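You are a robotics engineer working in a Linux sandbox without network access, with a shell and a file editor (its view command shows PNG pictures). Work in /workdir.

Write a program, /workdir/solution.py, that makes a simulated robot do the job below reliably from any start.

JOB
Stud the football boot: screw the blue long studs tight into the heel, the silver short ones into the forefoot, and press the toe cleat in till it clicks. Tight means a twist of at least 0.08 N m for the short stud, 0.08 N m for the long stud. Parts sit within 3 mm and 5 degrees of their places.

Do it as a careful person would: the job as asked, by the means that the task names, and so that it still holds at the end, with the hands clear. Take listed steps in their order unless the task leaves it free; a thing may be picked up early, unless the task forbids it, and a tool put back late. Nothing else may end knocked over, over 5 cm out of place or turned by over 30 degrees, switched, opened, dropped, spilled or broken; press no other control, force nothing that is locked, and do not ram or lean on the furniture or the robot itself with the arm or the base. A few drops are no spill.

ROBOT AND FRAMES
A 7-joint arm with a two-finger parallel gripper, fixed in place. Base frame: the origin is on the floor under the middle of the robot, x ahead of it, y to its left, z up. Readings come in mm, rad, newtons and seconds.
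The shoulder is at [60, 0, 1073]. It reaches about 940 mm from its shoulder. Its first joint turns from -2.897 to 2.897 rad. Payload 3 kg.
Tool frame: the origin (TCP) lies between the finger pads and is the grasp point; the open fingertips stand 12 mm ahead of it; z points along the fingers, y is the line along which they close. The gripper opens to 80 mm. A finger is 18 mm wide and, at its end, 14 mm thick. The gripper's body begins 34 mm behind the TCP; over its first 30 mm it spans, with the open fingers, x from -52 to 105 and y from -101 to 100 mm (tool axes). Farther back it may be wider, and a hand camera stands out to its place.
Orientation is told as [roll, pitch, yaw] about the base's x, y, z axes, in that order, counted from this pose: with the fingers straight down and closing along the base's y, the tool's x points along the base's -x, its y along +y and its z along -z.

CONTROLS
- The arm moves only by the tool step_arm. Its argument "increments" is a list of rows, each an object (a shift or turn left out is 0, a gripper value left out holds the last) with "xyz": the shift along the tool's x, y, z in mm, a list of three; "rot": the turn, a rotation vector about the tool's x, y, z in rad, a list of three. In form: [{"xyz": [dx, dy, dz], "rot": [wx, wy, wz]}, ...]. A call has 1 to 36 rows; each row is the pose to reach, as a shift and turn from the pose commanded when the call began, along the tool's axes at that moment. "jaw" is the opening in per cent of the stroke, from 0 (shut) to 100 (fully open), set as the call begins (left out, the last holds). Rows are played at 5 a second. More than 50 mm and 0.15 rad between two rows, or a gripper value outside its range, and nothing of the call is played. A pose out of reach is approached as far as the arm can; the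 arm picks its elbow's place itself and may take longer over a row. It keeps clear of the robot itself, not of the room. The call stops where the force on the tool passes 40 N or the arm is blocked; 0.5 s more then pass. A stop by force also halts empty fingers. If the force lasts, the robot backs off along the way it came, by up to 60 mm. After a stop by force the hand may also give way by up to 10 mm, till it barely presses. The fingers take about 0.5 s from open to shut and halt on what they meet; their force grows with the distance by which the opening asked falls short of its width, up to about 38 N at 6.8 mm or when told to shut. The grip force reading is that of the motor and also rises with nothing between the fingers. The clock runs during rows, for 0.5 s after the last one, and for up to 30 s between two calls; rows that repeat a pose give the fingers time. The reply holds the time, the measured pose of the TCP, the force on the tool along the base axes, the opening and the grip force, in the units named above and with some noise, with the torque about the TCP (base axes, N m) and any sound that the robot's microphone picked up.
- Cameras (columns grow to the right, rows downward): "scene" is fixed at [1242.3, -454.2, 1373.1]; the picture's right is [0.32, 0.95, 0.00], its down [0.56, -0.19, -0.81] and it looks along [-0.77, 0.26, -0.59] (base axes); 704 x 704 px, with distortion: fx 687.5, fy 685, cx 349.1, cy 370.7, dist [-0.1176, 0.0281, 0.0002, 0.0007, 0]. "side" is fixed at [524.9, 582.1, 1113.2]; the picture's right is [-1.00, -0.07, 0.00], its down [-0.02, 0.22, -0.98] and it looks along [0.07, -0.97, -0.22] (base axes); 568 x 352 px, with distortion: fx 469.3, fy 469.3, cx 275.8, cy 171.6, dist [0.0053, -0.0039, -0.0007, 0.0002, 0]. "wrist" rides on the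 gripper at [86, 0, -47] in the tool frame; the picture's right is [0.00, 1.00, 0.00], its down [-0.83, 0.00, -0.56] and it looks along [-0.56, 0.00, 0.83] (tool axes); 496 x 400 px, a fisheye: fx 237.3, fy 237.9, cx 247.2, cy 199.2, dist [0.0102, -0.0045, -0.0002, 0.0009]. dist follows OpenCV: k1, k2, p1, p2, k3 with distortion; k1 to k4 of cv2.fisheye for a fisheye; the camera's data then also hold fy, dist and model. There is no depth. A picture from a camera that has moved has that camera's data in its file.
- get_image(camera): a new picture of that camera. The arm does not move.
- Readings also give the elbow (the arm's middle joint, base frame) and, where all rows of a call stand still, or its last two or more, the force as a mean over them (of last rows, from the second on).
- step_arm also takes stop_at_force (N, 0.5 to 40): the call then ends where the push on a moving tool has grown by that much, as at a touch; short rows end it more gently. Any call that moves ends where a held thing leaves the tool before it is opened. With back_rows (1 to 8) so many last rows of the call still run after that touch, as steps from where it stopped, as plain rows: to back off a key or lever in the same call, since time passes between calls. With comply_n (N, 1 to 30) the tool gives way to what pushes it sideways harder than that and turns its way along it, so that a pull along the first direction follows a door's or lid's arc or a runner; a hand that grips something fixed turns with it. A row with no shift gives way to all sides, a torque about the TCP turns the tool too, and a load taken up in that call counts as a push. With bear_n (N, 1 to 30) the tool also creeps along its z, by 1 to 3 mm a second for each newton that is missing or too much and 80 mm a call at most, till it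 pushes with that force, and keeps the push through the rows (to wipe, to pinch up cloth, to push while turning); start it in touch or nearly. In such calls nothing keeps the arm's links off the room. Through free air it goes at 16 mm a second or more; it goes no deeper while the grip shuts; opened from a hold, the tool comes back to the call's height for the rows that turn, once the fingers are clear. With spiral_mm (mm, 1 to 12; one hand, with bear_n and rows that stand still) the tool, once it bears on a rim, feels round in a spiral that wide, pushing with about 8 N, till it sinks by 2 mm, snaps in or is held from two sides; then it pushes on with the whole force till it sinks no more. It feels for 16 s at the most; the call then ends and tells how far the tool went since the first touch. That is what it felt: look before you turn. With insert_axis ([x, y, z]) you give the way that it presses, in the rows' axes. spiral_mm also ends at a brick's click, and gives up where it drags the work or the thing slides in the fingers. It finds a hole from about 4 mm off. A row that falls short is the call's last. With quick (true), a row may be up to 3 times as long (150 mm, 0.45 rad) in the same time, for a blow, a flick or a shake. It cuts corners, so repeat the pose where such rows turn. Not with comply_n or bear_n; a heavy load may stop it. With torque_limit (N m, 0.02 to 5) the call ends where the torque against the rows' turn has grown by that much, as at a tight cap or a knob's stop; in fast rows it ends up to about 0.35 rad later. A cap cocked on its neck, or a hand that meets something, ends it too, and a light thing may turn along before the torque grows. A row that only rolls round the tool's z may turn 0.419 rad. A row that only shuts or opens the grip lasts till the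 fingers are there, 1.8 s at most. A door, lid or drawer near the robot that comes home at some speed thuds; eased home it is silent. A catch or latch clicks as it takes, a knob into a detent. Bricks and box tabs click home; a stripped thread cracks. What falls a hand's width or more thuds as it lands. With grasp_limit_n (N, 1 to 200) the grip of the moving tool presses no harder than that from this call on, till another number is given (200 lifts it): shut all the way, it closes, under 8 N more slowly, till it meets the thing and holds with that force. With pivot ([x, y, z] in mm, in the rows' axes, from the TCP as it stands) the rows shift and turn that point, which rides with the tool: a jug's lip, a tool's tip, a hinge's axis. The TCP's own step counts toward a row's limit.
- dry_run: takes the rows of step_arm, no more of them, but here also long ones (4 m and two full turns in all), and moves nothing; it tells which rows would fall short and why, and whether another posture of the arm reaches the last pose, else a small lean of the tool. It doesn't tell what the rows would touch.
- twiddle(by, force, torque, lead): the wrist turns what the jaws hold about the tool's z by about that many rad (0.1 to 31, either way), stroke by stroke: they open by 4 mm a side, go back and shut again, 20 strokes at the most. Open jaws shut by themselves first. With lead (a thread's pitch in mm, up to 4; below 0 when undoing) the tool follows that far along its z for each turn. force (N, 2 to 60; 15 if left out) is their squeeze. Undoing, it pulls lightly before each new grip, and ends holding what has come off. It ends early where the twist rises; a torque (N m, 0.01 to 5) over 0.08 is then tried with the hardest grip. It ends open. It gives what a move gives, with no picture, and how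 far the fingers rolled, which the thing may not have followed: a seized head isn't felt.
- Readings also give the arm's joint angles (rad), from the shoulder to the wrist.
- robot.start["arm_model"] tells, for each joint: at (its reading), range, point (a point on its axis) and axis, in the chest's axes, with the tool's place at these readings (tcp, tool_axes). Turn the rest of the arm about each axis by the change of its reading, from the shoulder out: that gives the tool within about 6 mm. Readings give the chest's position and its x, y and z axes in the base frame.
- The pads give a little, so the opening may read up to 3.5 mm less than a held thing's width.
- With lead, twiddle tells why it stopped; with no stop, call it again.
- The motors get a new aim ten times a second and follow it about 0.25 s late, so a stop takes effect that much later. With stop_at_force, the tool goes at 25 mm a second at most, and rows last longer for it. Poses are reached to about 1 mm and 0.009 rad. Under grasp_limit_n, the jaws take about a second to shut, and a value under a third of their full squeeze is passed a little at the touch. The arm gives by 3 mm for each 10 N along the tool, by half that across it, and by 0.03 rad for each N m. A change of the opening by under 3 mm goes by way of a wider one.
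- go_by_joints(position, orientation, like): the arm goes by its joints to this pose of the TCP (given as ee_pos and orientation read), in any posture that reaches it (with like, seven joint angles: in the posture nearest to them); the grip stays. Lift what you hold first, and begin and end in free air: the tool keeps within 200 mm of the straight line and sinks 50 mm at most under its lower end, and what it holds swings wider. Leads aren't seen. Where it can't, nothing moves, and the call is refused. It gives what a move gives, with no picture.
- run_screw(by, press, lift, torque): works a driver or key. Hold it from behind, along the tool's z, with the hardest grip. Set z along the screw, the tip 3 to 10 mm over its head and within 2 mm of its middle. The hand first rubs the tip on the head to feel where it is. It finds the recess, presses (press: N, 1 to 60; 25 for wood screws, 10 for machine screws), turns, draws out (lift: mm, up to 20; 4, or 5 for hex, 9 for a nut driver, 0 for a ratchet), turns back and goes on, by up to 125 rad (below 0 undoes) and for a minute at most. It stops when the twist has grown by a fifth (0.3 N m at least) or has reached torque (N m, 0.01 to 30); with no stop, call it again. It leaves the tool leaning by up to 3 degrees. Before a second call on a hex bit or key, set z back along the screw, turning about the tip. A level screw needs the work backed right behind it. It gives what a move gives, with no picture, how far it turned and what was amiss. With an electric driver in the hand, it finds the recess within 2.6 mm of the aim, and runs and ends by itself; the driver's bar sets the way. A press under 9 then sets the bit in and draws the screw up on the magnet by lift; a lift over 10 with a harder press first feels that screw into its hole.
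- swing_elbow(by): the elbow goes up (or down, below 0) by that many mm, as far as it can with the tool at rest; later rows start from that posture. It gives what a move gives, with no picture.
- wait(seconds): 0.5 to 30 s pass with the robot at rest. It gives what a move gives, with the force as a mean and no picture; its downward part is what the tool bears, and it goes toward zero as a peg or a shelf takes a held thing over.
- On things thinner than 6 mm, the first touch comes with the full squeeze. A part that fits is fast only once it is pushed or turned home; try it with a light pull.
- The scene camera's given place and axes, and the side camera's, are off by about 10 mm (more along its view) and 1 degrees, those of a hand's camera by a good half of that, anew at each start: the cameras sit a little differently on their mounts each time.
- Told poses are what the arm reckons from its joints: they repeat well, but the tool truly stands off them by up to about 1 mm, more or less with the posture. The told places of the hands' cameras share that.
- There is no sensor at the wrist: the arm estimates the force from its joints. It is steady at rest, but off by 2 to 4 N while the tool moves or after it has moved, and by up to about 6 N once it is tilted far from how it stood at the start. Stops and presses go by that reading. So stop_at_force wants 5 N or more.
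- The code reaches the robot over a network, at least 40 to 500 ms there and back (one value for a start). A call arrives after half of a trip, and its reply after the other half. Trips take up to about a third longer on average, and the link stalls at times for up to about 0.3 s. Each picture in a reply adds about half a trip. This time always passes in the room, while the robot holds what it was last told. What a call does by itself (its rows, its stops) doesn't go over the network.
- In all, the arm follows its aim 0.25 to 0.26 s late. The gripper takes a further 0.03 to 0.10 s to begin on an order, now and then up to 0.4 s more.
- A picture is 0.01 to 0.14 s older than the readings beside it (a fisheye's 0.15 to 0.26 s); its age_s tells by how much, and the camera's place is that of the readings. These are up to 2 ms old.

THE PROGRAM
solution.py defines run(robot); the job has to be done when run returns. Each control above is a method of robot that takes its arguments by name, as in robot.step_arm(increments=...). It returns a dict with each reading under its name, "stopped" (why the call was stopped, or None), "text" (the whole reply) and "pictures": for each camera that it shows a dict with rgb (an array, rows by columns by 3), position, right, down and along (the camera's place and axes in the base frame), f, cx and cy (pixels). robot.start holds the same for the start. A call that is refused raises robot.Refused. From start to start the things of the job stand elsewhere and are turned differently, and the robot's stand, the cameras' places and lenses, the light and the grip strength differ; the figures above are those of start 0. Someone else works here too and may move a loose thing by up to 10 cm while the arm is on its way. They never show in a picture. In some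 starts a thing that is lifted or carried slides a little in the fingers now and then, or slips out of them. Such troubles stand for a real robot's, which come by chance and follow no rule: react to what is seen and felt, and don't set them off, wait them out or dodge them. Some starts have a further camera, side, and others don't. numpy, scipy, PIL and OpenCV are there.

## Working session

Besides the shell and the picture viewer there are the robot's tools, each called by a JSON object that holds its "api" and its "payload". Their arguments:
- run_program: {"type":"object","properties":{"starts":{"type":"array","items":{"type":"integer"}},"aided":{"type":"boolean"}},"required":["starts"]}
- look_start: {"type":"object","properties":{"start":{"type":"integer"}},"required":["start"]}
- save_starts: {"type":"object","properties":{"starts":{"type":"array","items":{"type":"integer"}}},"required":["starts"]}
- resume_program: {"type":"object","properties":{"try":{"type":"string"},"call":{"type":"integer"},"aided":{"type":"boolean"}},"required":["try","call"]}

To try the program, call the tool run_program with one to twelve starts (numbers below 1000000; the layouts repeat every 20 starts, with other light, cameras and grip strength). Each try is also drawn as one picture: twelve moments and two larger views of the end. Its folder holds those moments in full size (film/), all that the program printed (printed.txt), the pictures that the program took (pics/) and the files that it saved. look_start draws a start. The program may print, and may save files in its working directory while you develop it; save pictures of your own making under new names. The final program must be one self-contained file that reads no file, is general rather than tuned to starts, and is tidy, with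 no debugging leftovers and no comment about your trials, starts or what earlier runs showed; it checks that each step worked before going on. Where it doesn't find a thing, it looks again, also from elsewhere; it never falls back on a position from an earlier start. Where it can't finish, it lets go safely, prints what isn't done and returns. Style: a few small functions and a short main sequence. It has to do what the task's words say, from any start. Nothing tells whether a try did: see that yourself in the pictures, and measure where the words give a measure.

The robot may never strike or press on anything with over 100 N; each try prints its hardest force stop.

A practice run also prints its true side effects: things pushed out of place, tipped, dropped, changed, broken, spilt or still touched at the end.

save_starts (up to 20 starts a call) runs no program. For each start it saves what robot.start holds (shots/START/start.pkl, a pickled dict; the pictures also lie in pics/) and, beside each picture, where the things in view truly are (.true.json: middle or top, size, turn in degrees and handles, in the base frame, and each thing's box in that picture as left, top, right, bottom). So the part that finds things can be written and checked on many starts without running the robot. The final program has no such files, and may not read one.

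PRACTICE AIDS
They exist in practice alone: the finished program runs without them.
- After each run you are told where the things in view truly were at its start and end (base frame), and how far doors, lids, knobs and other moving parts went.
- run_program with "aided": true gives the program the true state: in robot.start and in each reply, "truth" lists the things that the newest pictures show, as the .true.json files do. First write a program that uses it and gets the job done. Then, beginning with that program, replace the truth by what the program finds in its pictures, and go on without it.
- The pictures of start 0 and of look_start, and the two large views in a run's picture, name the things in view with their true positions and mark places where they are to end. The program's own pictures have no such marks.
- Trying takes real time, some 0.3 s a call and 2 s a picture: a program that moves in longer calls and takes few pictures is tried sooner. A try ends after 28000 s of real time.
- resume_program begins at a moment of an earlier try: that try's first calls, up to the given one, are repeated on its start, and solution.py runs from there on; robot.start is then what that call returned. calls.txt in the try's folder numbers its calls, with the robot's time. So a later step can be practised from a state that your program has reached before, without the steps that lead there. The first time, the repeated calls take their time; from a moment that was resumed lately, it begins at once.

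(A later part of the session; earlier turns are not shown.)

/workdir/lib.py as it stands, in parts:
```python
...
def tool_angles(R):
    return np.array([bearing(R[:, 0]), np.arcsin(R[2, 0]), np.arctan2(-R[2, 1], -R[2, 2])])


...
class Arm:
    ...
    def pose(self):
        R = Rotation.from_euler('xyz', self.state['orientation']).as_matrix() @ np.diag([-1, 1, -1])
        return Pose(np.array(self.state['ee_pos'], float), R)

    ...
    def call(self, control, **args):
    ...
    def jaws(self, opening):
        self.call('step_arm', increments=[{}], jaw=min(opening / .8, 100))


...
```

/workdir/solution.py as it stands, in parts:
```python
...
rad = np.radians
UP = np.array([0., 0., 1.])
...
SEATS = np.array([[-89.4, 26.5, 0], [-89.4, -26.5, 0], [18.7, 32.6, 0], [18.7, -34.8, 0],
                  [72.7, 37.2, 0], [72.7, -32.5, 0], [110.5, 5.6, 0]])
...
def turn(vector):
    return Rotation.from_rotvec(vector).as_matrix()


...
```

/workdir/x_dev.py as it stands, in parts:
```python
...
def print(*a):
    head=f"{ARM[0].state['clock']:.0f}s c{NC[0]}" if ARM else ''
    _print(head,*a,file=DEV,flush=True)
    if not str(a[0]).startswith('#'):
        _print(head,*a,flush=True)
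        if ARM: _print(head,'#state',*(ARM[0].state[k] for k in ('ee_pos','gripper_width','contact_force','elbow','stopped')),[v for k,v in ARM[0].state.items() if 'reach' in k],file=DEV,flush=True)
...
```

{"api": "run_program", "payload": {"starts": [220,221,222,223,224,225,226,227,228,229,230,231], "aided": false}}

```text
start 220: the program ran to its end; ended at 2013 s after 535 calls; force stops 0; side effects: none; picture: runs/040_start220/film.png
truly, at the start (base frame, mm): football boot middle [746.0, -48.0, 792.0], turned -103.0 degrees; short stud middle [734.0, -434.0, 729.0], turned 177.0 degrees; short stud middle [611.0, -408.0, 729.0], turned 46.0 degrees; short stud middle [648.0, -450.0, 740.0], turned -90.0 degrees; short stud middle [637.0, -546.0, 729.0], turned 73.0 degrees; long stud middle [731.0, -341.0, 732.0], turned -158.0 degrees; long stud middle [744.0, -472.0, 728.0], turned -110.0 degrees; toe cleat middle [649.0, -356.0, 746.0], turned 14.0 degrees
truly, at the end (base frame, mm): football boot middle [745.0, -48.0, 792.0], turned -104.0 degrees; short stud middle [773.0, -73.0, 869.0], turned 24.0 degrees; short stud middle [764.0, -127.0, 869.0], turned 18.0 degrees; short stud middle [697.0, -110.0, 869.0], turned 20.0 degrees; short stud middle [707.0, -57.0, 869.0], turned 146.0 degrees; long stud middle [792.0, 33.0, 871.0], turned -27.0 degrees; long stud middle [740.0, 46.0, 871.0], turned -88.0 degrees; toe cleat middle [725.0, -156.0, 869.0], turned -103.0 degrees; stud block middle [670.0, -430.0, 731.0], turned -90.0 degrees; bamboo lacing stick middle [920.0, 25.0, 722.0], turned 65.0 degrees; cream polishing rag middle [1072.0, -233.0, 726.0], its own corners [[993.0, -207.0, 723.0], [995.0, -208.0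, 729.0], [1144.0, -196.0, 729.0], [1142.0, -194.0, 723.0]], 55% lying open
truly, parts that move: shoe cleaner spray trigger turns from 0 (shut) to 20 (open) degrees: -0 at the start, -0 to -0 on the way, -0 at the end
Setback: the cleat did not click.
The boot is studded.

start 221: the program ran to its end; ended at 2096 s after 567 calls; force stops 0; side effects: none; picture: runs/040_start221/film.png
truly, at the start (base frame, mm): football boot middle [414.0, 445.0, 792.0], turned 71.0 degrees; short stud middle [553.0, 292.0, 729.0], turned 55.0 degrees; short stud middle [494.0, 237.0, 729.0], turned 45.0 degrees; short stud middle [703.0, 209.0, 729.0], turned -125.0 degrees; short stud middle [590.0, 137.0, 729.0], turned 29.0 degrees; long stud middle [617.0, 102.0, 732.0], turned -95.0 degrees; long stud middle [668.0, 118.0, 728.0], turned 62.0 degrees; toe cleat middle [662.0, 230.0, 730.0], turned -43.0 degrees; stud block middle [601.0, 205.0, 731.0], turned -45.0 degrees
truly, at the end (base frame, mm): football boot middle [413.0, 445.0, 792.0], turned 71.0 degrees; short stud middle [467.0, 504.0, 869.0], turned 81.0 degrees; short stud middle [452.0, 452.0, 869.0], turned -101.0 degrees; short stud middle [388.0, 473.0, 869.0], turned 27.0 degrees; short stud middle [401.0, 526.0, 869.0], turned -32.0 degrees; long stud middle [360.0, 369.0, 871.0], turned -99.0 degrees; long stud middle [410.0, 352.0, 871.0], turned 16.0 degrees; toe cleat middle [443.0, 552.0, 869.0], turned -108.0 degrees; bamboo lacing stick middle [456.0, 704.0, 722.0], turned 110.0 degrees; black canvas shoe middle [699.0, 725.0, 764.0], turned -146.0 degrees; white sneaker middle [456.0, 874.0, 773.0], turned -9.0 degrees; cream polishing rag middle [746.0,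 629.0, 726.0], its own corners [[672.0, 592.0, 723.0], [674.0, 592.0, 729.0], [771.0, 705.0, 729.0], [767.0, 706.0, 723.0]], 55% lying open; striped lace middle [411.0, 902.0, 750.0]; stud block middle [601.0, 205.0, 731.0], turned -45.0 degrees
truly, parts that move: shoe cleaner spray trigger turns from 0 (shut) to 20 (open) degrees: -0 at the start, -0 to -0 on the way, -0 at the end
Setback: the hand met something or lost what it held.
The boot is studded.

start 222: the program ran to its end; ended at 1995 s after 473 calls; force stops 0; side effects: none; picture: runs/040_start222/film.png
truly, at the start (base frame, mm): football boot middle [433.0, -441.0, 792.0], turned -41.0 degrees; short stud middle [297.0, -551.0, 729.0], turned 13.0 degrees; short stud middle [156.0, -693.0, 729.0], turned -73.0 degrees; short stud middle [98.0, -622.0, 729.0], turned -106.0 degrees; short stud middle [206.0, -688.0, 729.0], turned -106.0 degrees; long stud middle [263.0, -574.0, 742.0], turned -135.0 degrees; long stud middle [198.0, -509.0, 728.0], turned 82.0 degrees; toe cleat middle [183.0, -602.0, 746.0], turned -81.0 degrees; stud block middle [205.0, -601.0, 731.0], turned -135.0 degrees
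truly, at the end (base frame, mm): football boot middle [432.0, -441.0, 792.0], turned -41.0 degrees; short stud middle [511.0, -461.0, 869.0], turned 104.0 degrees; short stud middle [468.0, -428.0, 869.0], turned -169.0 degrees; short stud middle [465.0, -513.0, 869.0], turned 37.0 degrees; short stud middle [423.0, -479.0, 869.0], turned -123.0 degrees; long stud middle [382.0, -362.0, 871.0], turned -18.0 degrees; long stud middle [347.0, -402.0, 871.0], turned -145.0 degrees; toe cleat middle [519.0, -509.0, 869.0], turned 139.0 degrees; bamboo lacing stick middle [704.0, -456.0, 722.0], turned 20.0 degrees; cream polishing rag middle [629.0, -746.0, 726.0], its own corners [[592.0, -672.0, 723.0], [592.0, -674.0, 729.0], [705.0, -771.0, 729.0], [706.0, -767.0, 723.0]], 55% lying open; black canvas shoe middle [725.0, -699.0, 764.0], turned 124.0 degrees; stud block middle [205.0, -601.0, 731.0], turned -135.0 degrees; white sneaker middle [874.0, -457.0, 773.0], turned -99.0 degrees; black canvas shoe middle [833.0, -678.0, 764.0], turned -51.0 degrees
truly, parts that move: shoe cleaner spray trigger turns from 0 (shut) to 20 (open) degrees: -0 at the start, -0 to -0 on the way, -0 at the end
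The boot is studded.

start 223: the program ran to its end; ended at 1896 s after 452 calls; force stops 0; side effects: none; picture: runs/040_start223/film.png
truly, at the start (base frame, mm): football boot middle [80.0, 654.0, 792.0], turned 102.0 degrees; short stud middle [229.0, 681.0, 729.0], turned 89.0 degrees; short stud middle [352.0, 559.0, 729.0], turned -49.0 degrees; short stud middle [264.0, 682.0, 729.0], turned 23.0 degrees; short stud middle [374.0, 677.0, 729.0], turned 47.0 degrees; long stud middle [277.0, 560.0, 732.0], turned 101.0 degrees; long stud middle [443.0, 556.0, 728.0], turned 43.0 degrees; toe cleat middle [333.0, 676.0, 730.0], turned 61.0 degrees; stud block middle [330.0, 620.0, 731.0], turned 0.0 degrees
truly, at the end (base frame, mm): football boot middle [80.0, 653.0, 792.0], turned 102.0 degrees; short stud middle [28.0, 717.0, 869.0], turned 61.0 degrees; short stud middle [44.0, 665.0, 869.0], turned -57.0 degrees; short stud middle [96.0, 731.0, 869.0], turned 58.0 degrees; short stud middle [110.0, 679.0, 869.0], turned 117.0 degrees; long stud middle [124.0, 571.0, 871.0], turned 96.0 degrees; long stud middle [72.0, 560.0, 871.0], turned 0.0 degrees; toe cleat middle [51.0, 760.0, 869.0], turned 103.0 degrees; bamboo lacing stick middle [-125.0, 870.0, 722.0], turned 155.0 degrees; cream polishing rag middle [133.0, 1022.0, 726.0], its own corners [[107.0, 943.0, 723.0], [108.0, 945.0, 729.0], [96.0, 1094.0, 729.0], [94.0, 1092.0, 723.0]], 55% lying open; stud block middle [330.0, 620.0, 731.0], turned 0.0 degrees; black canvas shoe middle [31.0, 1057.0, 764.0], turned -101.0 degrees
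truly, parts that move: shoe cleaner spray trigger turns from 0 (shut) to 20 (open) degrees: -0 at the start, -0 to -0 on the way, -0 at the end
Setback: the fingers missed the short stud.
The boot is studded.

start 224: the program ran to its end; ended at 2367 s after 609 calls; force stops 0; side effects: none; picture: runs/040_start224/film.png
truly, at the start (base frame, mm): football boot middle [553.0, -14.0, 792.0], turned -136.0 degrees; short stud middle [458.0, -462.0, 729.0], turned 1.0 degrees; short stud middle [583.0, -283.0, 729.0], turned 0.0 degrees; short stud middle [460.0, -315.0, 729.0], turned -96.0 degrees; short stud middle [445.0, -377.0, 729.0], turned -24.0 degrees; long stud middle [449.0, -434.0, 728.0], turned 92.0 degrees; long stud middle [592.0, -381.0, 728.0], turned -136.0 degrees; toe cleat middle [507.0, -280.0, 730.0], turned -32.0 degrees
truly, at the end (base frame, mm): football boot middle [552.0, -13.0, 792.0], turned -136.0 degrees; short stud middle [562.0, -50.0, 869.0], turned -36.0 degrees; short stud middle [526.0, -91.0, 869.0], turned -42.0 degrees; short stud middle [515.0, -1.0, 869.0], turned -92.0 degrees; short stud middle [478.0, -40.0, 869.0], turned -37.0 degrees; long stud middle [599.0, 68.0, 871.0], turned 37.0 degrees; long stud middle [635.0, 29.0, 871.0], turned -28.0 degrees; toe cleat middle [476.0, -94.0, 869.0], turned -136.0 degrees; stud block middle [520.0, -381.0, 731.0], turned -90.0 degrees; bamboo lacing stick middle [770.0, 75.0, 722.0], turned 65.0 degrees
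truly, parts that move: shoe cleaner spray trigger turns from 0 (shut) to 20 (open) degrees: -0 at the start, -0 to -0 on the way, -0 at the end
The boot is studded.

start 225: the program ran to its end; ended at 2005 s after 484 calls; force stops 0; side effects: none; picture: runs/040_start225/film.png
truly, at the start (base frame, mm): football boot middle [280.0, 630.0, 794.0], turned -96.0 degrees; short stud middle [480.0, 322.0, 729.0], turned -177.0 degrees; short stud middle [335.0, 334.0, 729.0], turned -82.0 degrees; short stud middle [308.0, 360.0, 729.0], turned 117.0 degrees; short stud middle [408.0, 441.0, 729.0], turned -3.0 degrees; long stud middle [361.0, 464.0, 732.0], turned 170.0 degrees; long stud middle [400.0, 247.0, 732.0], turned 87.0 degrees; toe cleat middle [434.0, 382.0, 746.0], turned 28.0 degrees; stud block middle [389.0, 365.0, 731.0], turned -40.0 degrees
truly, at the end (base frame, mm): football boot middle [281.0, 631.0, 792.0], turned -97.0 degrees; short stud middle [310.0, 555.0, 869.0], turned 156.0 degrees; short stud middle [312.0, 609.0, 869.0], turned -67.0 degrees; short stud middle [245.0, 617.0, 869.0], turned -80.0 degrees; short stud middle [241.0, 563.0, 869.0], turned 41.0 degrees; long stud middle [265.0, 723.0, 871.0], turned -15.0 degrees; long stud middle [318.0, 717.0, 871.0], turned -141.0 degrees; toe cleat middle [274.0, 521.0, 869.0], turned -96.0 degrees; stud block middle [388.0, 365.0, 731.0], turned -40.0 degrees; bamboo lacing stick middle [229.0, 841.0, 722.0], turned 117.0 degrees; shoe cleaner spray trigger middle [665.0, 338.0, 900.0], turned to -0.0 degrees (shut 0.0, open 20.0); cream polishing rag middle [534.0, 770.0, 726.0], its own corners [[460.0, 733.0, 723.0], [462.0, 733.0, 729.0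], [559.0, 847.0, 729.0], [555.0, 847.0, 723.0]], 55% lying open; sponge middle [636.0, 424.0, 736.0]
truly, parts that move: shoe cleaner spray trigger turns from 0 (shut) to 20 (open) degrees: -0 at the start, -0 to -0 on the way, -0 at the end
The boot is studded.

start 226: the program ran to its end; ended at 1835 s after 456 calls; force stops 0; side effects: none; picture: runs/040_start226/film.png
truly, at the start (base frame, mm): football boot middle [26.0, 728.0, 792.0], turned 38.0 degrees; short stud middle [280.0, 658.0, 729.0], turned 110.0 degrees; short stud middle [394.0, 607.0, 729.0], turned -8.0 degrees; short stud middle [400.0, 648.0, 740.0], turned 0.0 degrees; short stud middle [477.0, 675.0, 729.0], turned 72.0 degrees; long stud middle [304.0, 601.0, 728.0], turned -97.0 degrees; long stud middle [475.0, 616.0, 732.0], turned 177.0 degrees; toe cleat middle [425.0, 692.0, 747.0], turned 0.0 degrees
truly, at the end (base frame, mm): football boot middle [27.0, 728.0, 792.0], turned 39.0 degrees; short stud middle [21.0, 765.0, 869.0], turned 20.0 degrees; short stud middle [104.0, 748.0, 869.0], turned 178.0 degrees; short stud middle [60.0, 803.0, 869.0], turned 120.0 degrees; short stud middle [63.0, 712.0, 869.0], turned -121.0 degrees; long stud middle [-59.0, 693.0, 871.0], turned -110.0 degrees; long stud middle [-27.0, 651.0, 871.0], turned -53.0 degrees; toe cleat middle [110.0, 801.0, 869.0], turned 39.0 degrees; bamboo lacing stick middle [-75.0, 920.0, 722.0], turned 155.0 degrees; stud block middle [380.0, 670.0, 731.0], turned 0.0 degrees; cream polishing rag middle [183.0, 1072.0, 726.0], its own corners [[157.0, 993.0, 723.0], [158.0, 995.0, 729.0], [146.0, 1144.0, 729.0], [144.0, 1142.0, 723.0]], 55% lying open; black canvas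 shoe middle [81.0, 1107.0, 764.0], turned -101.0 degrees; sponge middle [500.0, 900.0, 736.0]
truly, parts that move: shoe cleaner spray trigger turns from 0 (shut) to 20 (open) degrees: -0 at the start, -0 to -0 on the way, -0 at the end
Setback: the hand met something or lost what it held.
The boot is studded.

start 227: the program ran to its end; ended at 1964 s after 464 calls; force stops 0; side effects: none; picture: runs/040_start227/film.png
truly, at the start (base frame, mm): football boot middle [715.0, 93.0, 792.0], turned -116.0 degrees; short stud middle [627.0, -385.0, 729.0], turned 93.0 degrees; short stud middle [728.0, -266.0, 729.0], turned 144.0 degrees; short stud middle [613.0, -228.0, 729.0], turned 131.0 degrees; short stud middle [740.0, -187.0, 729.0], turned 48.0 degrees; long stud middle [758.0, -212.0, 728.0], turned -111.0 degrees; long stud middle [692.0, -260.0, 742.0], turned -90.0 degrees; toe cleat middle [611.0, -177.0, 730.0], turned 133.0 degrees
truly, at the end (base frame, mm): football boot middle [715.0, 93.0, 792.0], turned -116.0 degrees; short stud middle [676.0, 92.0, 869.0], turned -139.0 degrees; short stud middle [737.0, 62.0, 869.0], turned 156.0 degrees; short stud middle [717.0, 11.0, 869.0], turned 136.0 degrees; short stud middle [655.0, 42.0, 869.0], turned -83.0 degrees; long stud middle [731.0, 185.0, 871.0], turned -15.0 degrees; long stud middle [779.0, 161.0, 871.0], turned 163.0 degrees; toe cleat middle [672.0, -9.0, 869.0], turned 64.0 degrees; stud block middle [670.0, -280.0, 731.0], turned -90.0 degrees; bamboo lacing stick middle [920.0, 175.0, 722.0], turned 65.0 degrees
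truly, parts that move: shoe cleaner spray trigger turns from 0 (shut) to 20 (open) degrees: -0 at the start, -0 to -0 on the way, -0 at the end
The boot is studded.

start 228: the program ran to its end; ended at 1849 s after 467 calls; force stops 0; side effects: none; picture: runs/040_start228/film.png
truly, at the start (base frame, mm): football boot middle [467.0, 572.0, 792.0], turned 125.0 degrees; short stud middle [668.0, 182.0, 729.0], turned 142.0 degrees; short stud middle [638.0, 219.0, 729.0], turned -3.0 degrees; short stud middle [640.0, 390.0, 729.0], turned 8.0 degrees; short stud middle [623.0, 348.0, 729.0], turned -161.0 degrees; long stud middle [673.0, 332.0, 742.0], turned -48.0 degrees; long stud middle [606.0, 270.0, 728.0], turned 15.0 degrees; toe cleat middle [773.0, 243.0, 746.0], turned -5.0 degrees; stud block middle [696.0, 273.0, 731.0], turned -48.0 degrees
truly, at the end (base frame, mm): football boot middle [466.0, 572.0, 792.0], turned 125.0 degrees; short stud middle [451.0, 649.0, 869.0], turned 90.0 degrees; short stud middle [429.0, 568.0, 869.0], turned 88.0 degrees; short stud middle [484.0, 606.0, 869.0], turned 85.0 degrees; short stud middle [394.0, 609.0, 869.0], turned -89.0 degrees; long stud middle [496.0, 483.0, 871.0], turned -162.0 degrees; long stud middle [539.0, 513.0, 871.0], turned 76.0 degrees; toe cleat middle [398.0, 659.0, 869.0], turned -55.0 degrees; bamboo lacing stick middle [527.0, 774.0, 722.0], turned 110.0 degrees; white sneaker middle [527.0, 945.0, 773.0], turned -9.0 degrees; striped lace middle [482.0, 973.0, 750.0]
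truly, parts that move: shoe cleaner spray trigger turns from 0 (shut) to 20 (open) degrees: -0 at the start, -0 to -0 on the way, -0 at the end
The boot is studded.

start 229: the program ran to its end; ended at 2085 s after 534 calls; force stops 0; side effects: none; picture: runs/040_start229/film.png
truly, at the start (base frame, mm): football boot middle [35.0, 710.0, 792.0], turned 129.0 degrees; short stud middle [276.0, 727.0, 729.0], turned -24.0 degrees; short stud middle [496.0, 651.0, 728.0], turned 32.0 degrees; short stud middle [408.0, 645.0, 740.0], turned 0.0 degrees; short stud middle [261.0, 643.0, 729.0], turned 47.0 degrees; long stud middle [353.0, 734.0, 732.0], turned 77.0 degrees; long stud middle [394.0, 597.0, 728.0], turned 34.0 degrees; toe cleat middle [460.0, 728.0, 730.0], turned -175.0 degrees
truly, at the end (base frame, mm): football boot middle [34.0, 709.0, 792.0], turned 130.0 degrees; short stud middle [49.0, 745.0, 869.0], turned -62.0 degrees; short stud middle [13.0, 786.0, 869.0], turned 125.0 degrees; short stud middle [-41.0, 741.0, 869.0], turned -112.0 degrees; short stud middle [-3.0, 703.0, 869.0], turned -115.0 degrees; long stud middle [71.0, 623.0, 871.0], turned 120.0 degrees; long stud middle [112.0, 657.0, 871.0], turned -123.0 degrees; toe cleat middle [-41.0, 791.0, 869.0], turned -50.0 degrees; bamboo lacing stick middle [-75.0, 920.0, 722.0], turned 155.0 degrees; white sneaker middle [-195.0, 1041.0, 773.0], turned 36.0 degrees; striped lace middle [-247.0, 1029.0, 750.0]; black canvas shoe middle [81.0, 1107.0, 764.0], turned -101.0 degrees
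truly, parts that move: shoe cleaner spray trigger turns from 0 (shut) to 20 (open) degrees: -0 at the start, -0 to -0 on the way, -0 at the end
Setback: the hand met something or lost what it held.
The boot is studded.

start 230: the program ran to its end; ended at 1673 s after 399 calls; force stops 0; side effects: none; picture: runs/040_start230/film.png
truly, at the start (base frame, mm): football boot middle [501.0, 426.0, 792.0], turned -138.0 degrees; short stud middle [685.0, 270.0, 729.0], turned 143.0 degrees; short stud middle [642.0, 204.0, 740.0], turned -45.0 degrees; short stud middle [645.0, 317.0, 729.0], turned -155.0 degrees; short stud middle [699.0, 147.0, 740.0], turned -45.0 degrees; long stud middle [577.0, 263.0, 728.0], turned -19.0 degrees; long stud middle [654.0, 134.0, 732.0], turned -31.0 degrees; toe cleat middle [704.0, 96.0, 730.0], turned 85.0 degrees; stud block middle [672.0, 205.0, 731.0], turned -45.0 degrees
truly, at the end (base frame, mm): football boot middle [500.0, 425.0, 792.0], turned -138.0 degrees; short stud middle [472.0, 349.0, 869.0], turned -170.0 degrees; short stud middle [464.0, 438.0, 869.0], turned -163.0 degrees; short stud middle [425.0, 400.0, 869.0], turned -163.0 degrees; short stud middle [509.0, 388.0, 869.0], turned -109.0 degrees; long stud middle [584.0, 466.0, 871.0], turned -107.0 degrees; long stud middle [549.0, 505.0, 871.0], turned -43.0 degrees; toe cleat middle [423.0, 346.0, 869.0], turned 42.0 degrees; stud block middle [671.0, 205.0, 731.0], turned -45.0 degrees
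truly, parts that move: shoe cleaner spray trigger turns from 0 (shut) to 20 (open) degrees: -0 at the start, -0 to -0 on the way, -0 at the end
The boot is studded.

start 231: the program ran to its end; ended at 1797 s after 397 calls; force stops 0; side effects: none; picture: runs/040_start231/film.png
truly, at the start (base frame, mm): football boot middle [150.0, 678.0, 794.0], turned 74.0 degrees; short stud middle [216.0, 454.0, 729.0], turned -90.0 degrees; short stud middle [413.0, 406.0, 729.0], turned -32.0 degrees; short stud middle [327.0, 329.0, 729.0], turned -98.0 degrees; short stud middle [285.0, 521.0, 729.0], turned 37.0 degrees; long stud middle [228.0, 416.0, 732.0], turned -38.0 degrees; long stud middle [263.0, 392.0, 732.0], turned 17.0 degrees; toe cleat middle [298.0, 480.0, 746.0], turned -77.0 degrees
truly, at the end (base frame, mm): football boot middle [150.0, 681.0, 792.0], turned 75.0 degrees; short stud middle [123.0, 708.0, 869.0], turned -6.0 degrees; short stud middle [188.0, 690.0, 869.0], turned -13.0 degrees; short stud middle [200.0, 743.0, 869.0], turned -11.0 degrees; short stud middle [132.0, 761.0, 869.0], turned -4.0 degrees; long stud middle [101.0, 602.0, 871.0], turned -3.0 degrees; long stud middle [152.0, 588.0, 871.0], turned -68.0 degrees; toe cleat middle [173.0, 790.0, 869.0], turned -106.0 degrees; bamboo lacing stick middle [208.0, 859.0, 722.0], turned 113.0 degrees; white sneaker middle [173.0, 1086.0, 773.0], turned -9.0 degrees; striped lace middle [128.0, 1114.0, 750.0]; black canvas shoe middle [416.0, 937.0, 764.0], turned -146.0 degrees
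truly, parts that move: shoe cleaner spray trigger turns from 0 (shut) to 20 (open) degrees: -0 at the start, -0 to -0 on the way, -0 at the end
The boot is studded.
```

View /workdir/runs/040_start220/film.png

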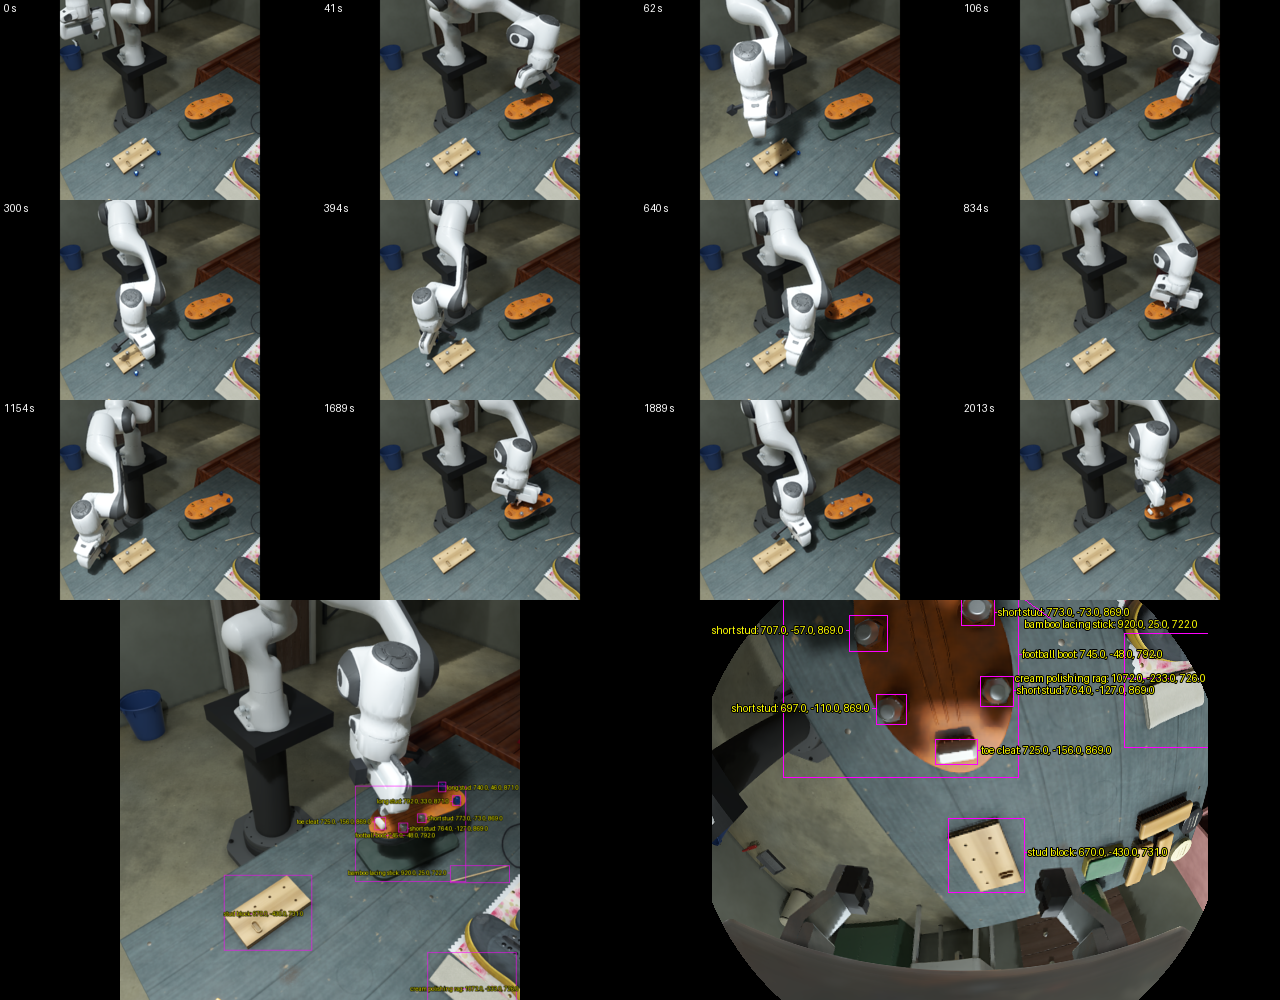

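```bash
cd /workdir; ls runs/040_start220 runs/040_start220/film | head -40; head -5 runs/040_start220/calls.txt; for s in 220 221 223 226 229; do echo == $s; grep -v -E "^\s*[0-9]+.*(get_image)" runs/040_start$s/calls.txt | grep -i -E "left|stop|thud|pop|block" | grep -v -i "touch\|twist\|sank" | head -12 | cut -c1-220; done
```

```text
runs/040_start220:
calls.txt
film
film.png
pics
printed.txt
solution.py

runs/040_start220/film:
00_0s.png
01_41s.png
02_62s.png
03_106s.png
04_300s.png
05_394s.png
06_640s.png
07_834s.png
08_1154s.png
09_1689s.png
10_1889s.png
11_2013s.png
1 0.8 s step_arm
2 3.1 s go_by_joints
3 4.0 s step_arm
4 4.9 s swing_elbow
5 5.0 s get_image
== 220
== 221
== 223
== 226
== 229
```

```bash
cd /workdir; cat > t30.py <<'E'
import numpy as np, sys
from solution import SEATS, turn, UP, rad
D={220:((745,-48,-104),[(773,-73),(764,-127),(697,-110),(707,-57)],[(792,33),(740,46)],(725,-156,-103)),
221:((413,445,71),[(467,504),(452,452),(388,473),(401,526)],[(360,369),(410,352)],(443,552,-108)),
222:((432,-441,-41),[(511,-461),(468,-428),(465,-513),(423,-479)],[(382,-362),(347,-402)],(519,-509,139)),
223:((80,653,102),[(28,717),(44,665),(96,731),(110,679)],[(124,571),(72,560)],(51,760,103)),
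224:((552,-13,-136),[(562,-50),(526,-91),(515,-1),(478,-40)],[(599,68),(635,29)],(476,-94,-136)),
225:((281,631,-97),[(310,555),(312,609),(245,617),(241,563)],[(265,723),(318,717)],(274,521,-96)),
226:((27,728,39),[(21,765),(104,748),(60,803),(63,712)],[(-59,693),(-27,651)],(110,801,39)),
227:((715,93,-116),[(676,92),(737,62),(717,11),(655,42)],[(731,185),(779,161)],(672,-9,64)),
228:((466,572,125),[(451,649),(429,568),(484,606),(394,609)],[(496,483),(539,513)],(398,659,-55)),
229:((34,709,130),[(49,745),(13,786),(-41,741),(-3,703)],[(71,623),(112,657)],(-41,791,-50)),
230:((500,425,-138),[(472,349),(464,438),(425,400),(509,388)],[(584,466),(549,505)],(423,346,42)),
231:((150,681,75),[(123,708),(188,690),(200,743),(132,761)],[(101,602),(152,588)],(173,790,-106))}
for s,(b,sh,lo,cl) in D.items():
    W=(SEATS@turn(rad(b[2])*UP).T)[:,:2]+b[:2]
    e=lambda pts,W:[np.linalg.norm(W-p,axis=1).min() for p in pts]
    used={int(np.linalg.norm(W-p,axis=1).argmin()) for p in sh+lo+[cl[:2]]}
    print(s,np.round(e(lo,W[:2])+e(sh,W[2:6])+e([cl[:2]],W[6:]),1),len(used),'cleat turn',(cl[2]-b[2]+90)%180-90)
E
python3 t30.py; for s in 220 223; do echo == $s; cat runs/040_start$s/printed.txt; ls runs/040_start$s/pics | wc -l; done; awk 'NR>=455' runs/040_start220/calls.txt | tr '\n' ';' | sed 's/ s / /g; s/step_arm/st/g; s/get_image/IMG/g'; ls runs/040_start220/pics | tail -50 | tr '\n' ' '
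```

```text
220 [0.7 1.2 1.4 0.7 1.3 0.8 1.4] 7 cleat turn 1
221 [1.2 1.1 0.9 0.6 0.4 0.5 1. ] 7 cleat turn 1
222 [0.4 0.4 0.5 0.8 0.6 0.6 0.3] 7 cleat turn 0
223 [0.5 0.7 0.8 0.5 0.7 0.5 0.6] 7 cleat turn 1
224 [1.1 1.1 1.  0.9 0.6 0.9 0.5] 7 cleat turn 0
225 [0.6 0.5 1.2 1.1 0.9 1.1 1. ] 7 cleat turn 1
226 [0.7 1.2 0.1 0.5 0.3 0.8 1.1] 7 cleat turn 0
227 [0.6 1.2 0.7 0.9 0.6 1.1 0.5] 7 cleat turn 0
228 [0.7 1.  1.2 0.8 1.3 1.2 0.3] 7 cleat turn 0
229 [0.5 0.6 0.8 0.9 0.3 0.6 1. ] 7 cleat turn 0
230 [0.9 0.6 1.2 1.2 0.9 1.1 1.6] 7 cleat turn 0
231 [0.6 0.5 0.6 0.5 0.3 0.9 0.8] 7 cleat turn -1
== 220
Setback: the cleat did not click.
The boot is studded.
204
== 223
Setback: the fingers missed the short stud.
The boot is studded.
184
455 1847.2 st;456 1850.3 st;457 1851.1 st;458 1852.3 st;459 1854.4 st;460 1855.3 st;461 1856.3 st;462 1857.2 st;463 1862.3 st;464 1865.7 st;465 1866.6 st;466 1866.7 IMG;467 1868.0 st;468 1871.9 st;469 1874.4 st;470 1876.6 st;471 1878.9 st;472 1881.2 st;473 1883.4 st;474 1885.0 st;475 1888.8 st;476 1889.6 st;477 1890.5 st;478 1891.8 st;479 1894.8 st;480 1895.6 st;481 1896.6 st;482 1897.7 st;483 1898.5 st;484 1899.5 st;485 1901.4 st;486 1901.5 IMG;487 1907.5 st;488 1908.5 swing_elbow;489 1908.6 IMG;490 1912.7 st;491 1912.9 IMG;492 1916.2 st;493 1916.3 IMG;494 1919.6 st;495 1919.8 IMG;496 1923.1 st;497 1923.2 IMG;498 1931.9 st;499 1934.4 st;500 1934.5 IMG;501 1939.7 st;502 1941.0 st;503 1941.1 IMG;504 1945.2 st;505 1945.4 IMG;506 1949.2 st;507 1949.4 IMG;508 1954.5 st;509 1955.8 st;510 1955.9 IMG;511 1960.0 st;512 1961.5 swing_elbow;513 1961.6 IMG;514 1978.1 st;515 1979.0 st;516 1980.2 st;517 1982.5 st;518 1983.5 st;519 1984.4 st;520 1988.3 st;521 1989.2 st;522 1989.3 IMG;523 1990.6 st;524 1994.3 st;525 1996.0 st;526 1997.0 st;527 1998.0 st;528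 2000.2 st;529 2000.3 IMG;530 2005.5 st;531 2006.8 st;532 2006.9 IMG;533 2011.0 st;534 2011.2 IMG;535 2012.9 st;462_wrist.json 462_wrist.png 471_wrist.json 471_wrist.png 489_wrist.json 489_wrist.png 492_wrist.json 492_wrist.png 494_wrist.json 494_wrist.png 496_wrist.json 496_wrist.png 499_wrist.json 499_wrist.png 501_wrist.json 501_wrist.png 513_wrist.json 513_wrist.png 534_scene.json 534_scene.png 537_wrist.json 537_wrist.png 539_wrist.json 539_wrist.png 541_wrist.json 541_wrist.png 543_wrist.json 543_wrist.png 545_wrist.json 545_wrist.png 548_wrist.json 548_wrist.png 551_wrist.json 551_wrist.png 553_wrist.json 553_wrist.png 555_wrist.json 555_wrist.png 558_wrist.json 558_wrist.png 561_wrist.json 561_wrist.png 570_wrist.json 570_wrist.png 577_wrist.json 577_wrist.png 581_wrist.json 581_wrist.png 583_wrist.json 583_wrist.png 
```

```bash
cd /workdir; python3 - <<'E'
import cv2, numpy as np
p='runs/040_start220/pics/'
ims=[cv2.imread(p+f'{n}_wrist.png') for n in (496,499,501,513,555,558,561,570)]
def crop(i): return cv2.resize(i[140:380,130:370],None,fx=1.6,fy=1.6,interpolation=cv2.INTER_CUBIC)
cv2.imwrite('v/nc.png',np.vstack([np.hstack([crop(i) for i in ims[:4]]),np.hstack([crop(i) for i in ims[4:]])]))
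E
```

```text
(no output)
```

View /workdir/v/nc.png

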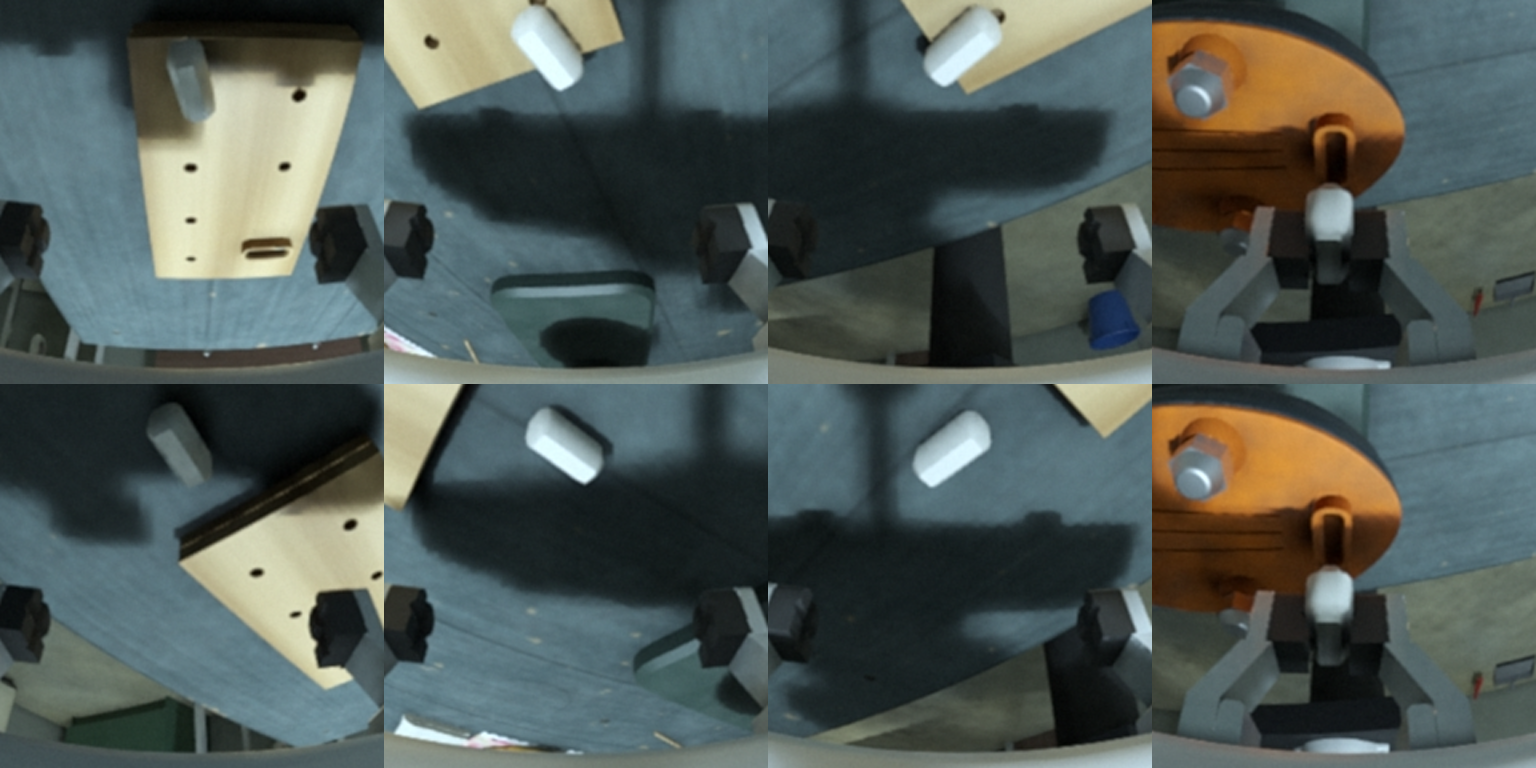

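```bash
cd /workdir; cat build.sh; cat > x_res.py <<'E'


def show(arm, tag):
    s = arm.state
    print(tag, s['clock'], np.round(s['ee_pos'], 1), np.degrees(tool_angles(arm.pose.R)).round(1), s['contact_force'], s['wrist_torque'], s['gripper_width'], s.get('heard'), s['stopped'])


def truth(arm):
    r = arm.robot.get_image(camera='wrist')
    for t in r.get('truth', []):
        if t['name'] in ('toe cleat', 'football boot'):
            print('   ', {k: v for k, v in t.items() if k not in ('box', 'size')})


def run(robot):
    robot.start.setdefault('pictures', {})
    arm = Arm.__new__(Arm)
    arm.robot, arm.state, arm.mount, arm.clicked = robot, robot.start, np.zeros(6), False
    show(arm, 'start')
    truth(arm)
    arm.call('step_arm', increments=[{}] * 8, bear_n=8, spiral_mm=4)
    show(arm, 'spiral')
    truth(arm)
    for push in (16, 5, 26, 5):
        if arm.clicked:
            break
        arm.call('step_arm', increments=[{}] * 8, bear_n=push)
        show(arm, f'push {push}')
    truth(arm)
E
./build.sh x_res.py
```

```text
#!/bin/bash
# usage: build.sh [extra files]; lines with print('#...') are dev-only
cd /workdir; cat src/[a-f]_*.py "$@" > solution.py; cp solution.py lib.py
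```

{"api": "resume_program", "payload": {"try": "040_start220", "call": 468, "aided": true}}

```text
start 220: the program ran to its end; ended at 1883 s after 8 calls; force stops 0; side effects: football boot is still touched; toe cleat is still touched; picture: runs/041_start220/film.png
truly, at the start (base frame, mm): football boot middle [746.0, -48.0, 792.0], turned -103.0 degrees; short stud middle [734.0, -434.0, 729.0], turned 177.0 degrees; short stud middle [611.0, -408.0, 729.0], turned 46.0 degrees; short stud middle [648.0, -450.0, 740.0], turned -90.0 degrees; short stud middle [637.0, -546.0, 729.0], turned 73.0 degrees; long stud middle [731.0, -341.0, 732.0], turned -158.0 degrees; long stud middle [744.0, -472.0, 728.0], turned -110.0 degrees; toe cleat middle [649.0, -356.0, 746.0], turned 14.0 degrees
truly, at the end (base frame, mm): football boot middle [745.0, -48.0, 792.0], turned -104.0 degrees; short stud middle [773.0, -73.0, 869.0], turned 24.0 degrees; short stud middle [765.0, -127.0, 869.0], turned 18.0 degrees; short stud middle [697.0, -110.0, 869.0], turned 20.0 degrees; short stud middle [707.0, -57.0, 869.0], turned 146.0 degrees; long stud middle [792.0, 33.0, 871.0], turned -27.0 degrees; long stud middle [740.0, 46.0, 871.0], turned -88.0 degrees; toe cleat middle [725.0, -156.0, 869.0], turned -103.0 degrees; bamboo lacing stick middle [920.0, 25.0, 722.0], turned 65.0 degrees; stud block middle [670.0, -430.0, 731.0], turned -90.0 degrees; cream polishing rag middle [1072.0, -233.0, 726.0], its own corners [[993.0, -207.0, 723.0], [995.0, -208.0, 729.0], [1144.0, -196.0, 729.0], [1142.0, -194.0, 723.0]], 55% lying open; black canvas shoe middle [1107.0, -131.0, 764.0], turned 169.0 degrees
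truly, parts that move: shoe cleaner spray trigger turns from 0 (shut) to 20 (open) degrees: -0 at the start, -0 to -0 on the way, -0 at the end
start 1871.9 [ 723.9 -157.   878. ] [-13.3  -0.1   0.2] [0.1, 3.4, 2.4] [-0.45, -0.29, 0.21] 11.1 None None
    {'name': 'football boot', 'centre': [745.0, -48.0, 792.0], 'yaw': -104.0, 'tilt': 0, 'foot_top_z': [720.0, 865.0]}
    {'name': 'toe cleat', 'centre': [725.0, -156.0, 870.0], 'yaw': -103.0, 'tilt': 2, 'foot_top_z': [860.0, 881.0]}
spiral 1873.7 [ 724.  -156.9  877.5] [-13.3   0.    0.1] [-1.8, 2.7, 2.5] [-0.3, -0.27, 0.03] 11.1 None stopped in row 5: it sank and bears again, or is held from two sides; the commanded pose is now the measured one
    {'name': 'football boot', 'centre': [745.0, -48.0, 792.0], 'yaw': -104.0, 'tilt': 0, 'foot_top_z': [720.0, 865.0]}
    {'name': 'toe cleat', 'centre': [725.0, -156.0, 869.0], 'yaw': -103.0, 'tilt': 1, 'foot_top_z': [859.0, 879.0]}
push 16 1876.1 [ 724.5 -157.2  877.3] [-13.3   0.1  -0. ] [-6.3, 3.5, 17.7] [-0.3, -0.08, 0.05] 11.1 None None
push 5 1878.4 [ 724.5 -157.2  877.3] [-13.3   0.1   0.1] [-2.1, 3.3, 3.7] [-0.49, -0.14, 0.06] 11.1 None None
push 26 1880.6 [ 724.6 -157.2  877.3] [-13.3   0.1  -0. ] [-10.7, 5.1, 25.7] [-0.31, 0.25, 0.13] 11.1 None None
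push 5 1882.9 [ 724.6 -157.2  877.3] [-13.3   0.1   0.1] [-1.3, 3.6, 5.1] [-0.3, 0.06, 0.01] 11.1 None None
    {'name': 'football boot', 'centre': [745.0, -48.0, 792.0], 'yaw': -104.0, 'tilt': 0, 'foot_top_z': [720.0, 865.0]}
    {'name': 'toe cleat', 'centre': [725.0, -156.0, 869.0], 'yaw': -103.0, 'tilt': 1, 'foot_top_z': [859.0, 879.0]}
```

```bash
cd /workdir; cat >> x_res.py <<'E'
    for _ in range(8):
        arm.call('step_arm', increments=[dict(xyz=[0, 0, -.7])] * 3)
        show(arm, 'lift')
    truth(arm)
    for _ in range(10):
        arm.call('step_arm', increments=[dict(xyz=[0, 0, .7])] * 3)
        show(arm, 'down')
    truth(arm)
E
./build.sh x_res.py
```

```text
(no output)
```

{"api": "resume_program", "payload": {"try": "040_start220", "call": 468, "aided": true}}

```text
start 220: the program ran to its end; ended at 1906 s after 28 calls; force stops 0; side effects: football boot is still touched; toe cleat is still touched; picture: runs/042_start220/film.png
truly, at the start (base frame, mm): football boot middle [746.0, -48.0, 792.0], turned -103.0 degrees; short stud middle [734.0, -434.0, 729.0], turned 177.0 degrees; short stud middle [611.0, -408.0, 729.0], turned 46.0 degrees; short stud middle [648.0, -450.0, 740.0], turned -90.0 degrees; short stud middle [637.0, -546.0, 729.0], turned 73.0 degrees; long stud middle [731.0, -341.0, 732.0], turned -158.0 degrees; long stud middle [744.0, -472.0, 728.0], turned -110.0 degrees; toe cleat middle [649.0, -356.0, 746.0], turned 14.0 degrees
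truly, at the end (base frame, mm): football boot middle [745.0, -48.0, 792.0], turned -104.0 degrees; short stud middle [773.0, -73.0, 869.0], turned 24.0 degrees; short stud middle [765.0, -127.0, 869.0], turned 18.0 degrees; short stud middle [697.0, -110.0, 869.0], turned 20.0 degrees; short stud middle [707.0, -57.0, 869.0], turned 146.0 degrees; long stud middle [792.0, 33.0, 871.0], turned -27.0 degrees; long stud middle [740.0, 46.0, 871.0], turned -88.0 degrees; toe cleat middle [725.0, -156.0, 869.0], turned -103.0 degrees; bamboo lacing stick middle [920.0, 25.0, 722.0], turned 65.0 degrees; stud block middle [670.0, -430.0, 731.0], turned -90.0 degrees; cream polishing rag middle [1072.0, -233.0, 726.0], its own corners [[993.0, -207.0, 723.0], [995.0, -208.0, 729.0], [1144.0, -196.0, 729.0], [1142.0, -194.0, 723.0]], 55% lying open; black canvas shoe middle [1107.0, -131.0, 764.0], turned 169.0 degrees
at', 'centre': [725.0, -156.0, 869.0], 'yaw': -103.0, 'tilt': 1, 'foot_top_z': [859.0, 879.0]}
lift 1884.3 [ 724.6 -157.3  877.3] [-13.3   0.1   0.1] [-0.5, 3.7, 3.1] [-0.3, -0.02, 0.02] 11.1 None None
lift 1885.6 [ 724.5 -157.3  877.4] [-13.3  -0.    0.1] [-0.1, 3.3, 0.6] [-0.25, 0.01, 0.03] 11.1 None None
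lift 1886.8 [ 724.6 -157.3  877.4] [-13.3  -0.    0.1] [-0.2, 3.2, 0.2] [-0.24, 0.07, 0.02] 11.1 None None
lift 1888.1 [ 724.5 -157.4  878.4] [-13.3  -0.    0.1] [-1.4, 2.4, 1.2] [-0.24, -0.21, 0.29] 11.1 None None
lift 1889.3 [ 724.5 -157.4  879.5] [-13.3  -0.    0.1] [-1.8, 1.4, 1.3] [-0.01, -0.24, 0.2] 11.1 None None
lift 1890.5 [ 724.5 -157.4  879.4] [-13.3  -0.    0.1] [-1.9, 1.4, 1.5] [-0.07, -0.28, 0.24] 11.1 None None
lift 1891.8 [ 724.5 -157.2  880.5] [-13.3  -0.    0.1] [-0.9, 1.7, 2.3] [-0.19, -0.04, 0.03] 11.1 None None
lift 1893.1 [ 724.7 -157.2  881.3] [-13.3  -0.    0.1] [-2.4, 1.9, 1.0] [-0.04, -0.27, -0.08] 11.1 None None
    {'name': 'football boot', 'centre': [745.0, -48.0, 792.0], 'yaw': -104.0, 'tilt': 0, 'foot_top_z': [720.0, 865.0]}
    {'name': 'toe cleat', 'centre': [725.0, -156.0, 873.0], 'yaw': -103.0, 'tilt': 1, 'foot_top_z': [863.0, 883.0]}
down 1894.6 [ 724.3 -157.4  880.3] [-13.3  -0.    0.1] [-2.2, 2.8, 0.9] [-0.23, -0.18, 0.2] 11.1 None None
down 1895.8 [ 724.4 -157.4  880.4] [-13.3  -0.    0.1] [-2.2, 3.2, 0.1] [-0.25, -0.22, 0.2] 11.1 None None
down 1897.0 [ 724.3 -157.   879.3] [-13.3  -0.    0.1] [-3.2, 2.4, 0.7] [-0.08, -0.43, 0.11] 11.1 None None
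down 1898.2 [ 724.5 -157.2  878.5] [-13.3  -0.    0.1] [-2.6, 1.8, 2.2] [-0.06, -0.24, 0.18] 11.1 None None
down 1899.5 [ 724.5 -157.2  878.5] [-13.3  -0.    0.1] [-2.7, 2.0, 1.8] [-0.12, -0.2, 0.2] 11.1 None None
down 1900.7 [ 724.6 -157.2  878.4] [-13.3  -0.    0.1] [-2.9, 1.2, 2.8] [-0.09, -0.3, 0.12] 11.1 None None
down 1902.0 [ 724.3 -157.2  877.3] [-13.3   0.1   0.1] [-2.9, 2.8, 3.5] [-0.1, -0.32, 0.11] 11.1 None None
down 1903.2 [ 724.4 -157.2  877.3] [-13.3   0.1   0.1] [-3.3, 2.8, 3.9] [-0.11, -0.42, 0.13] 11.1 None None
down 1904.4 [ 724.4 -157.2  877.3] [-13.3   0.1  -0. ] [-3.4, 3.1, 5.6] [-0.14, -0.42, 0.14] 11.1 None None
down 1905.7 [ 724.4 -157.2  877.3] [-13.3   0.1  -0. ] [-3.6, 3.6, 7.6] [-0.21, -0.36, 0.09] 11.1 None None
    {'name': 'football boot', 'centre': [745.0, -48.0, 792.0], 'yaw': -104.0, 'tilt': 0, 'foot_top_z': [720.0, 865.0]}
    {'name': 'toe cleat', 'centre': [725.0, -156.0, 869.0], 'yaw': -103.0, 'tilt': 1, 'foot_top_z': [859.0, 879.0]}
```

```bash
cd /workdir; python3 - <<'E'
s=open('x_res.py').read()
s=s[:s.index("    show(arm, 'start')")]+'''    arm.call('step_arm', increments=[{}] * 8, bear_n=8, spiral_mm=4)
    show(arm, 'spiral')
    for axis in (1, 0, 2):
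        for angle in (1.5, 1.5, -3, -1.5, -1.5, 3):
            if arm.clicked:
                break
            arm.call('step_arm', increments=[dict(rot=list(np.eye(3)[axis] * rad(angle)))] * 4, bear_n=8, pivot=[0, 0, 14])
            show(arm, f'rock {axis} {angle}')
    truth(arm)
    if not arm.clicked:
        arm.jaws(23)
        show(arm, 'open')
        truth(arm)
'''
open('x_res.py','w').write(s)
E
./build.sh x_res.py
```

```text
(no output)
```

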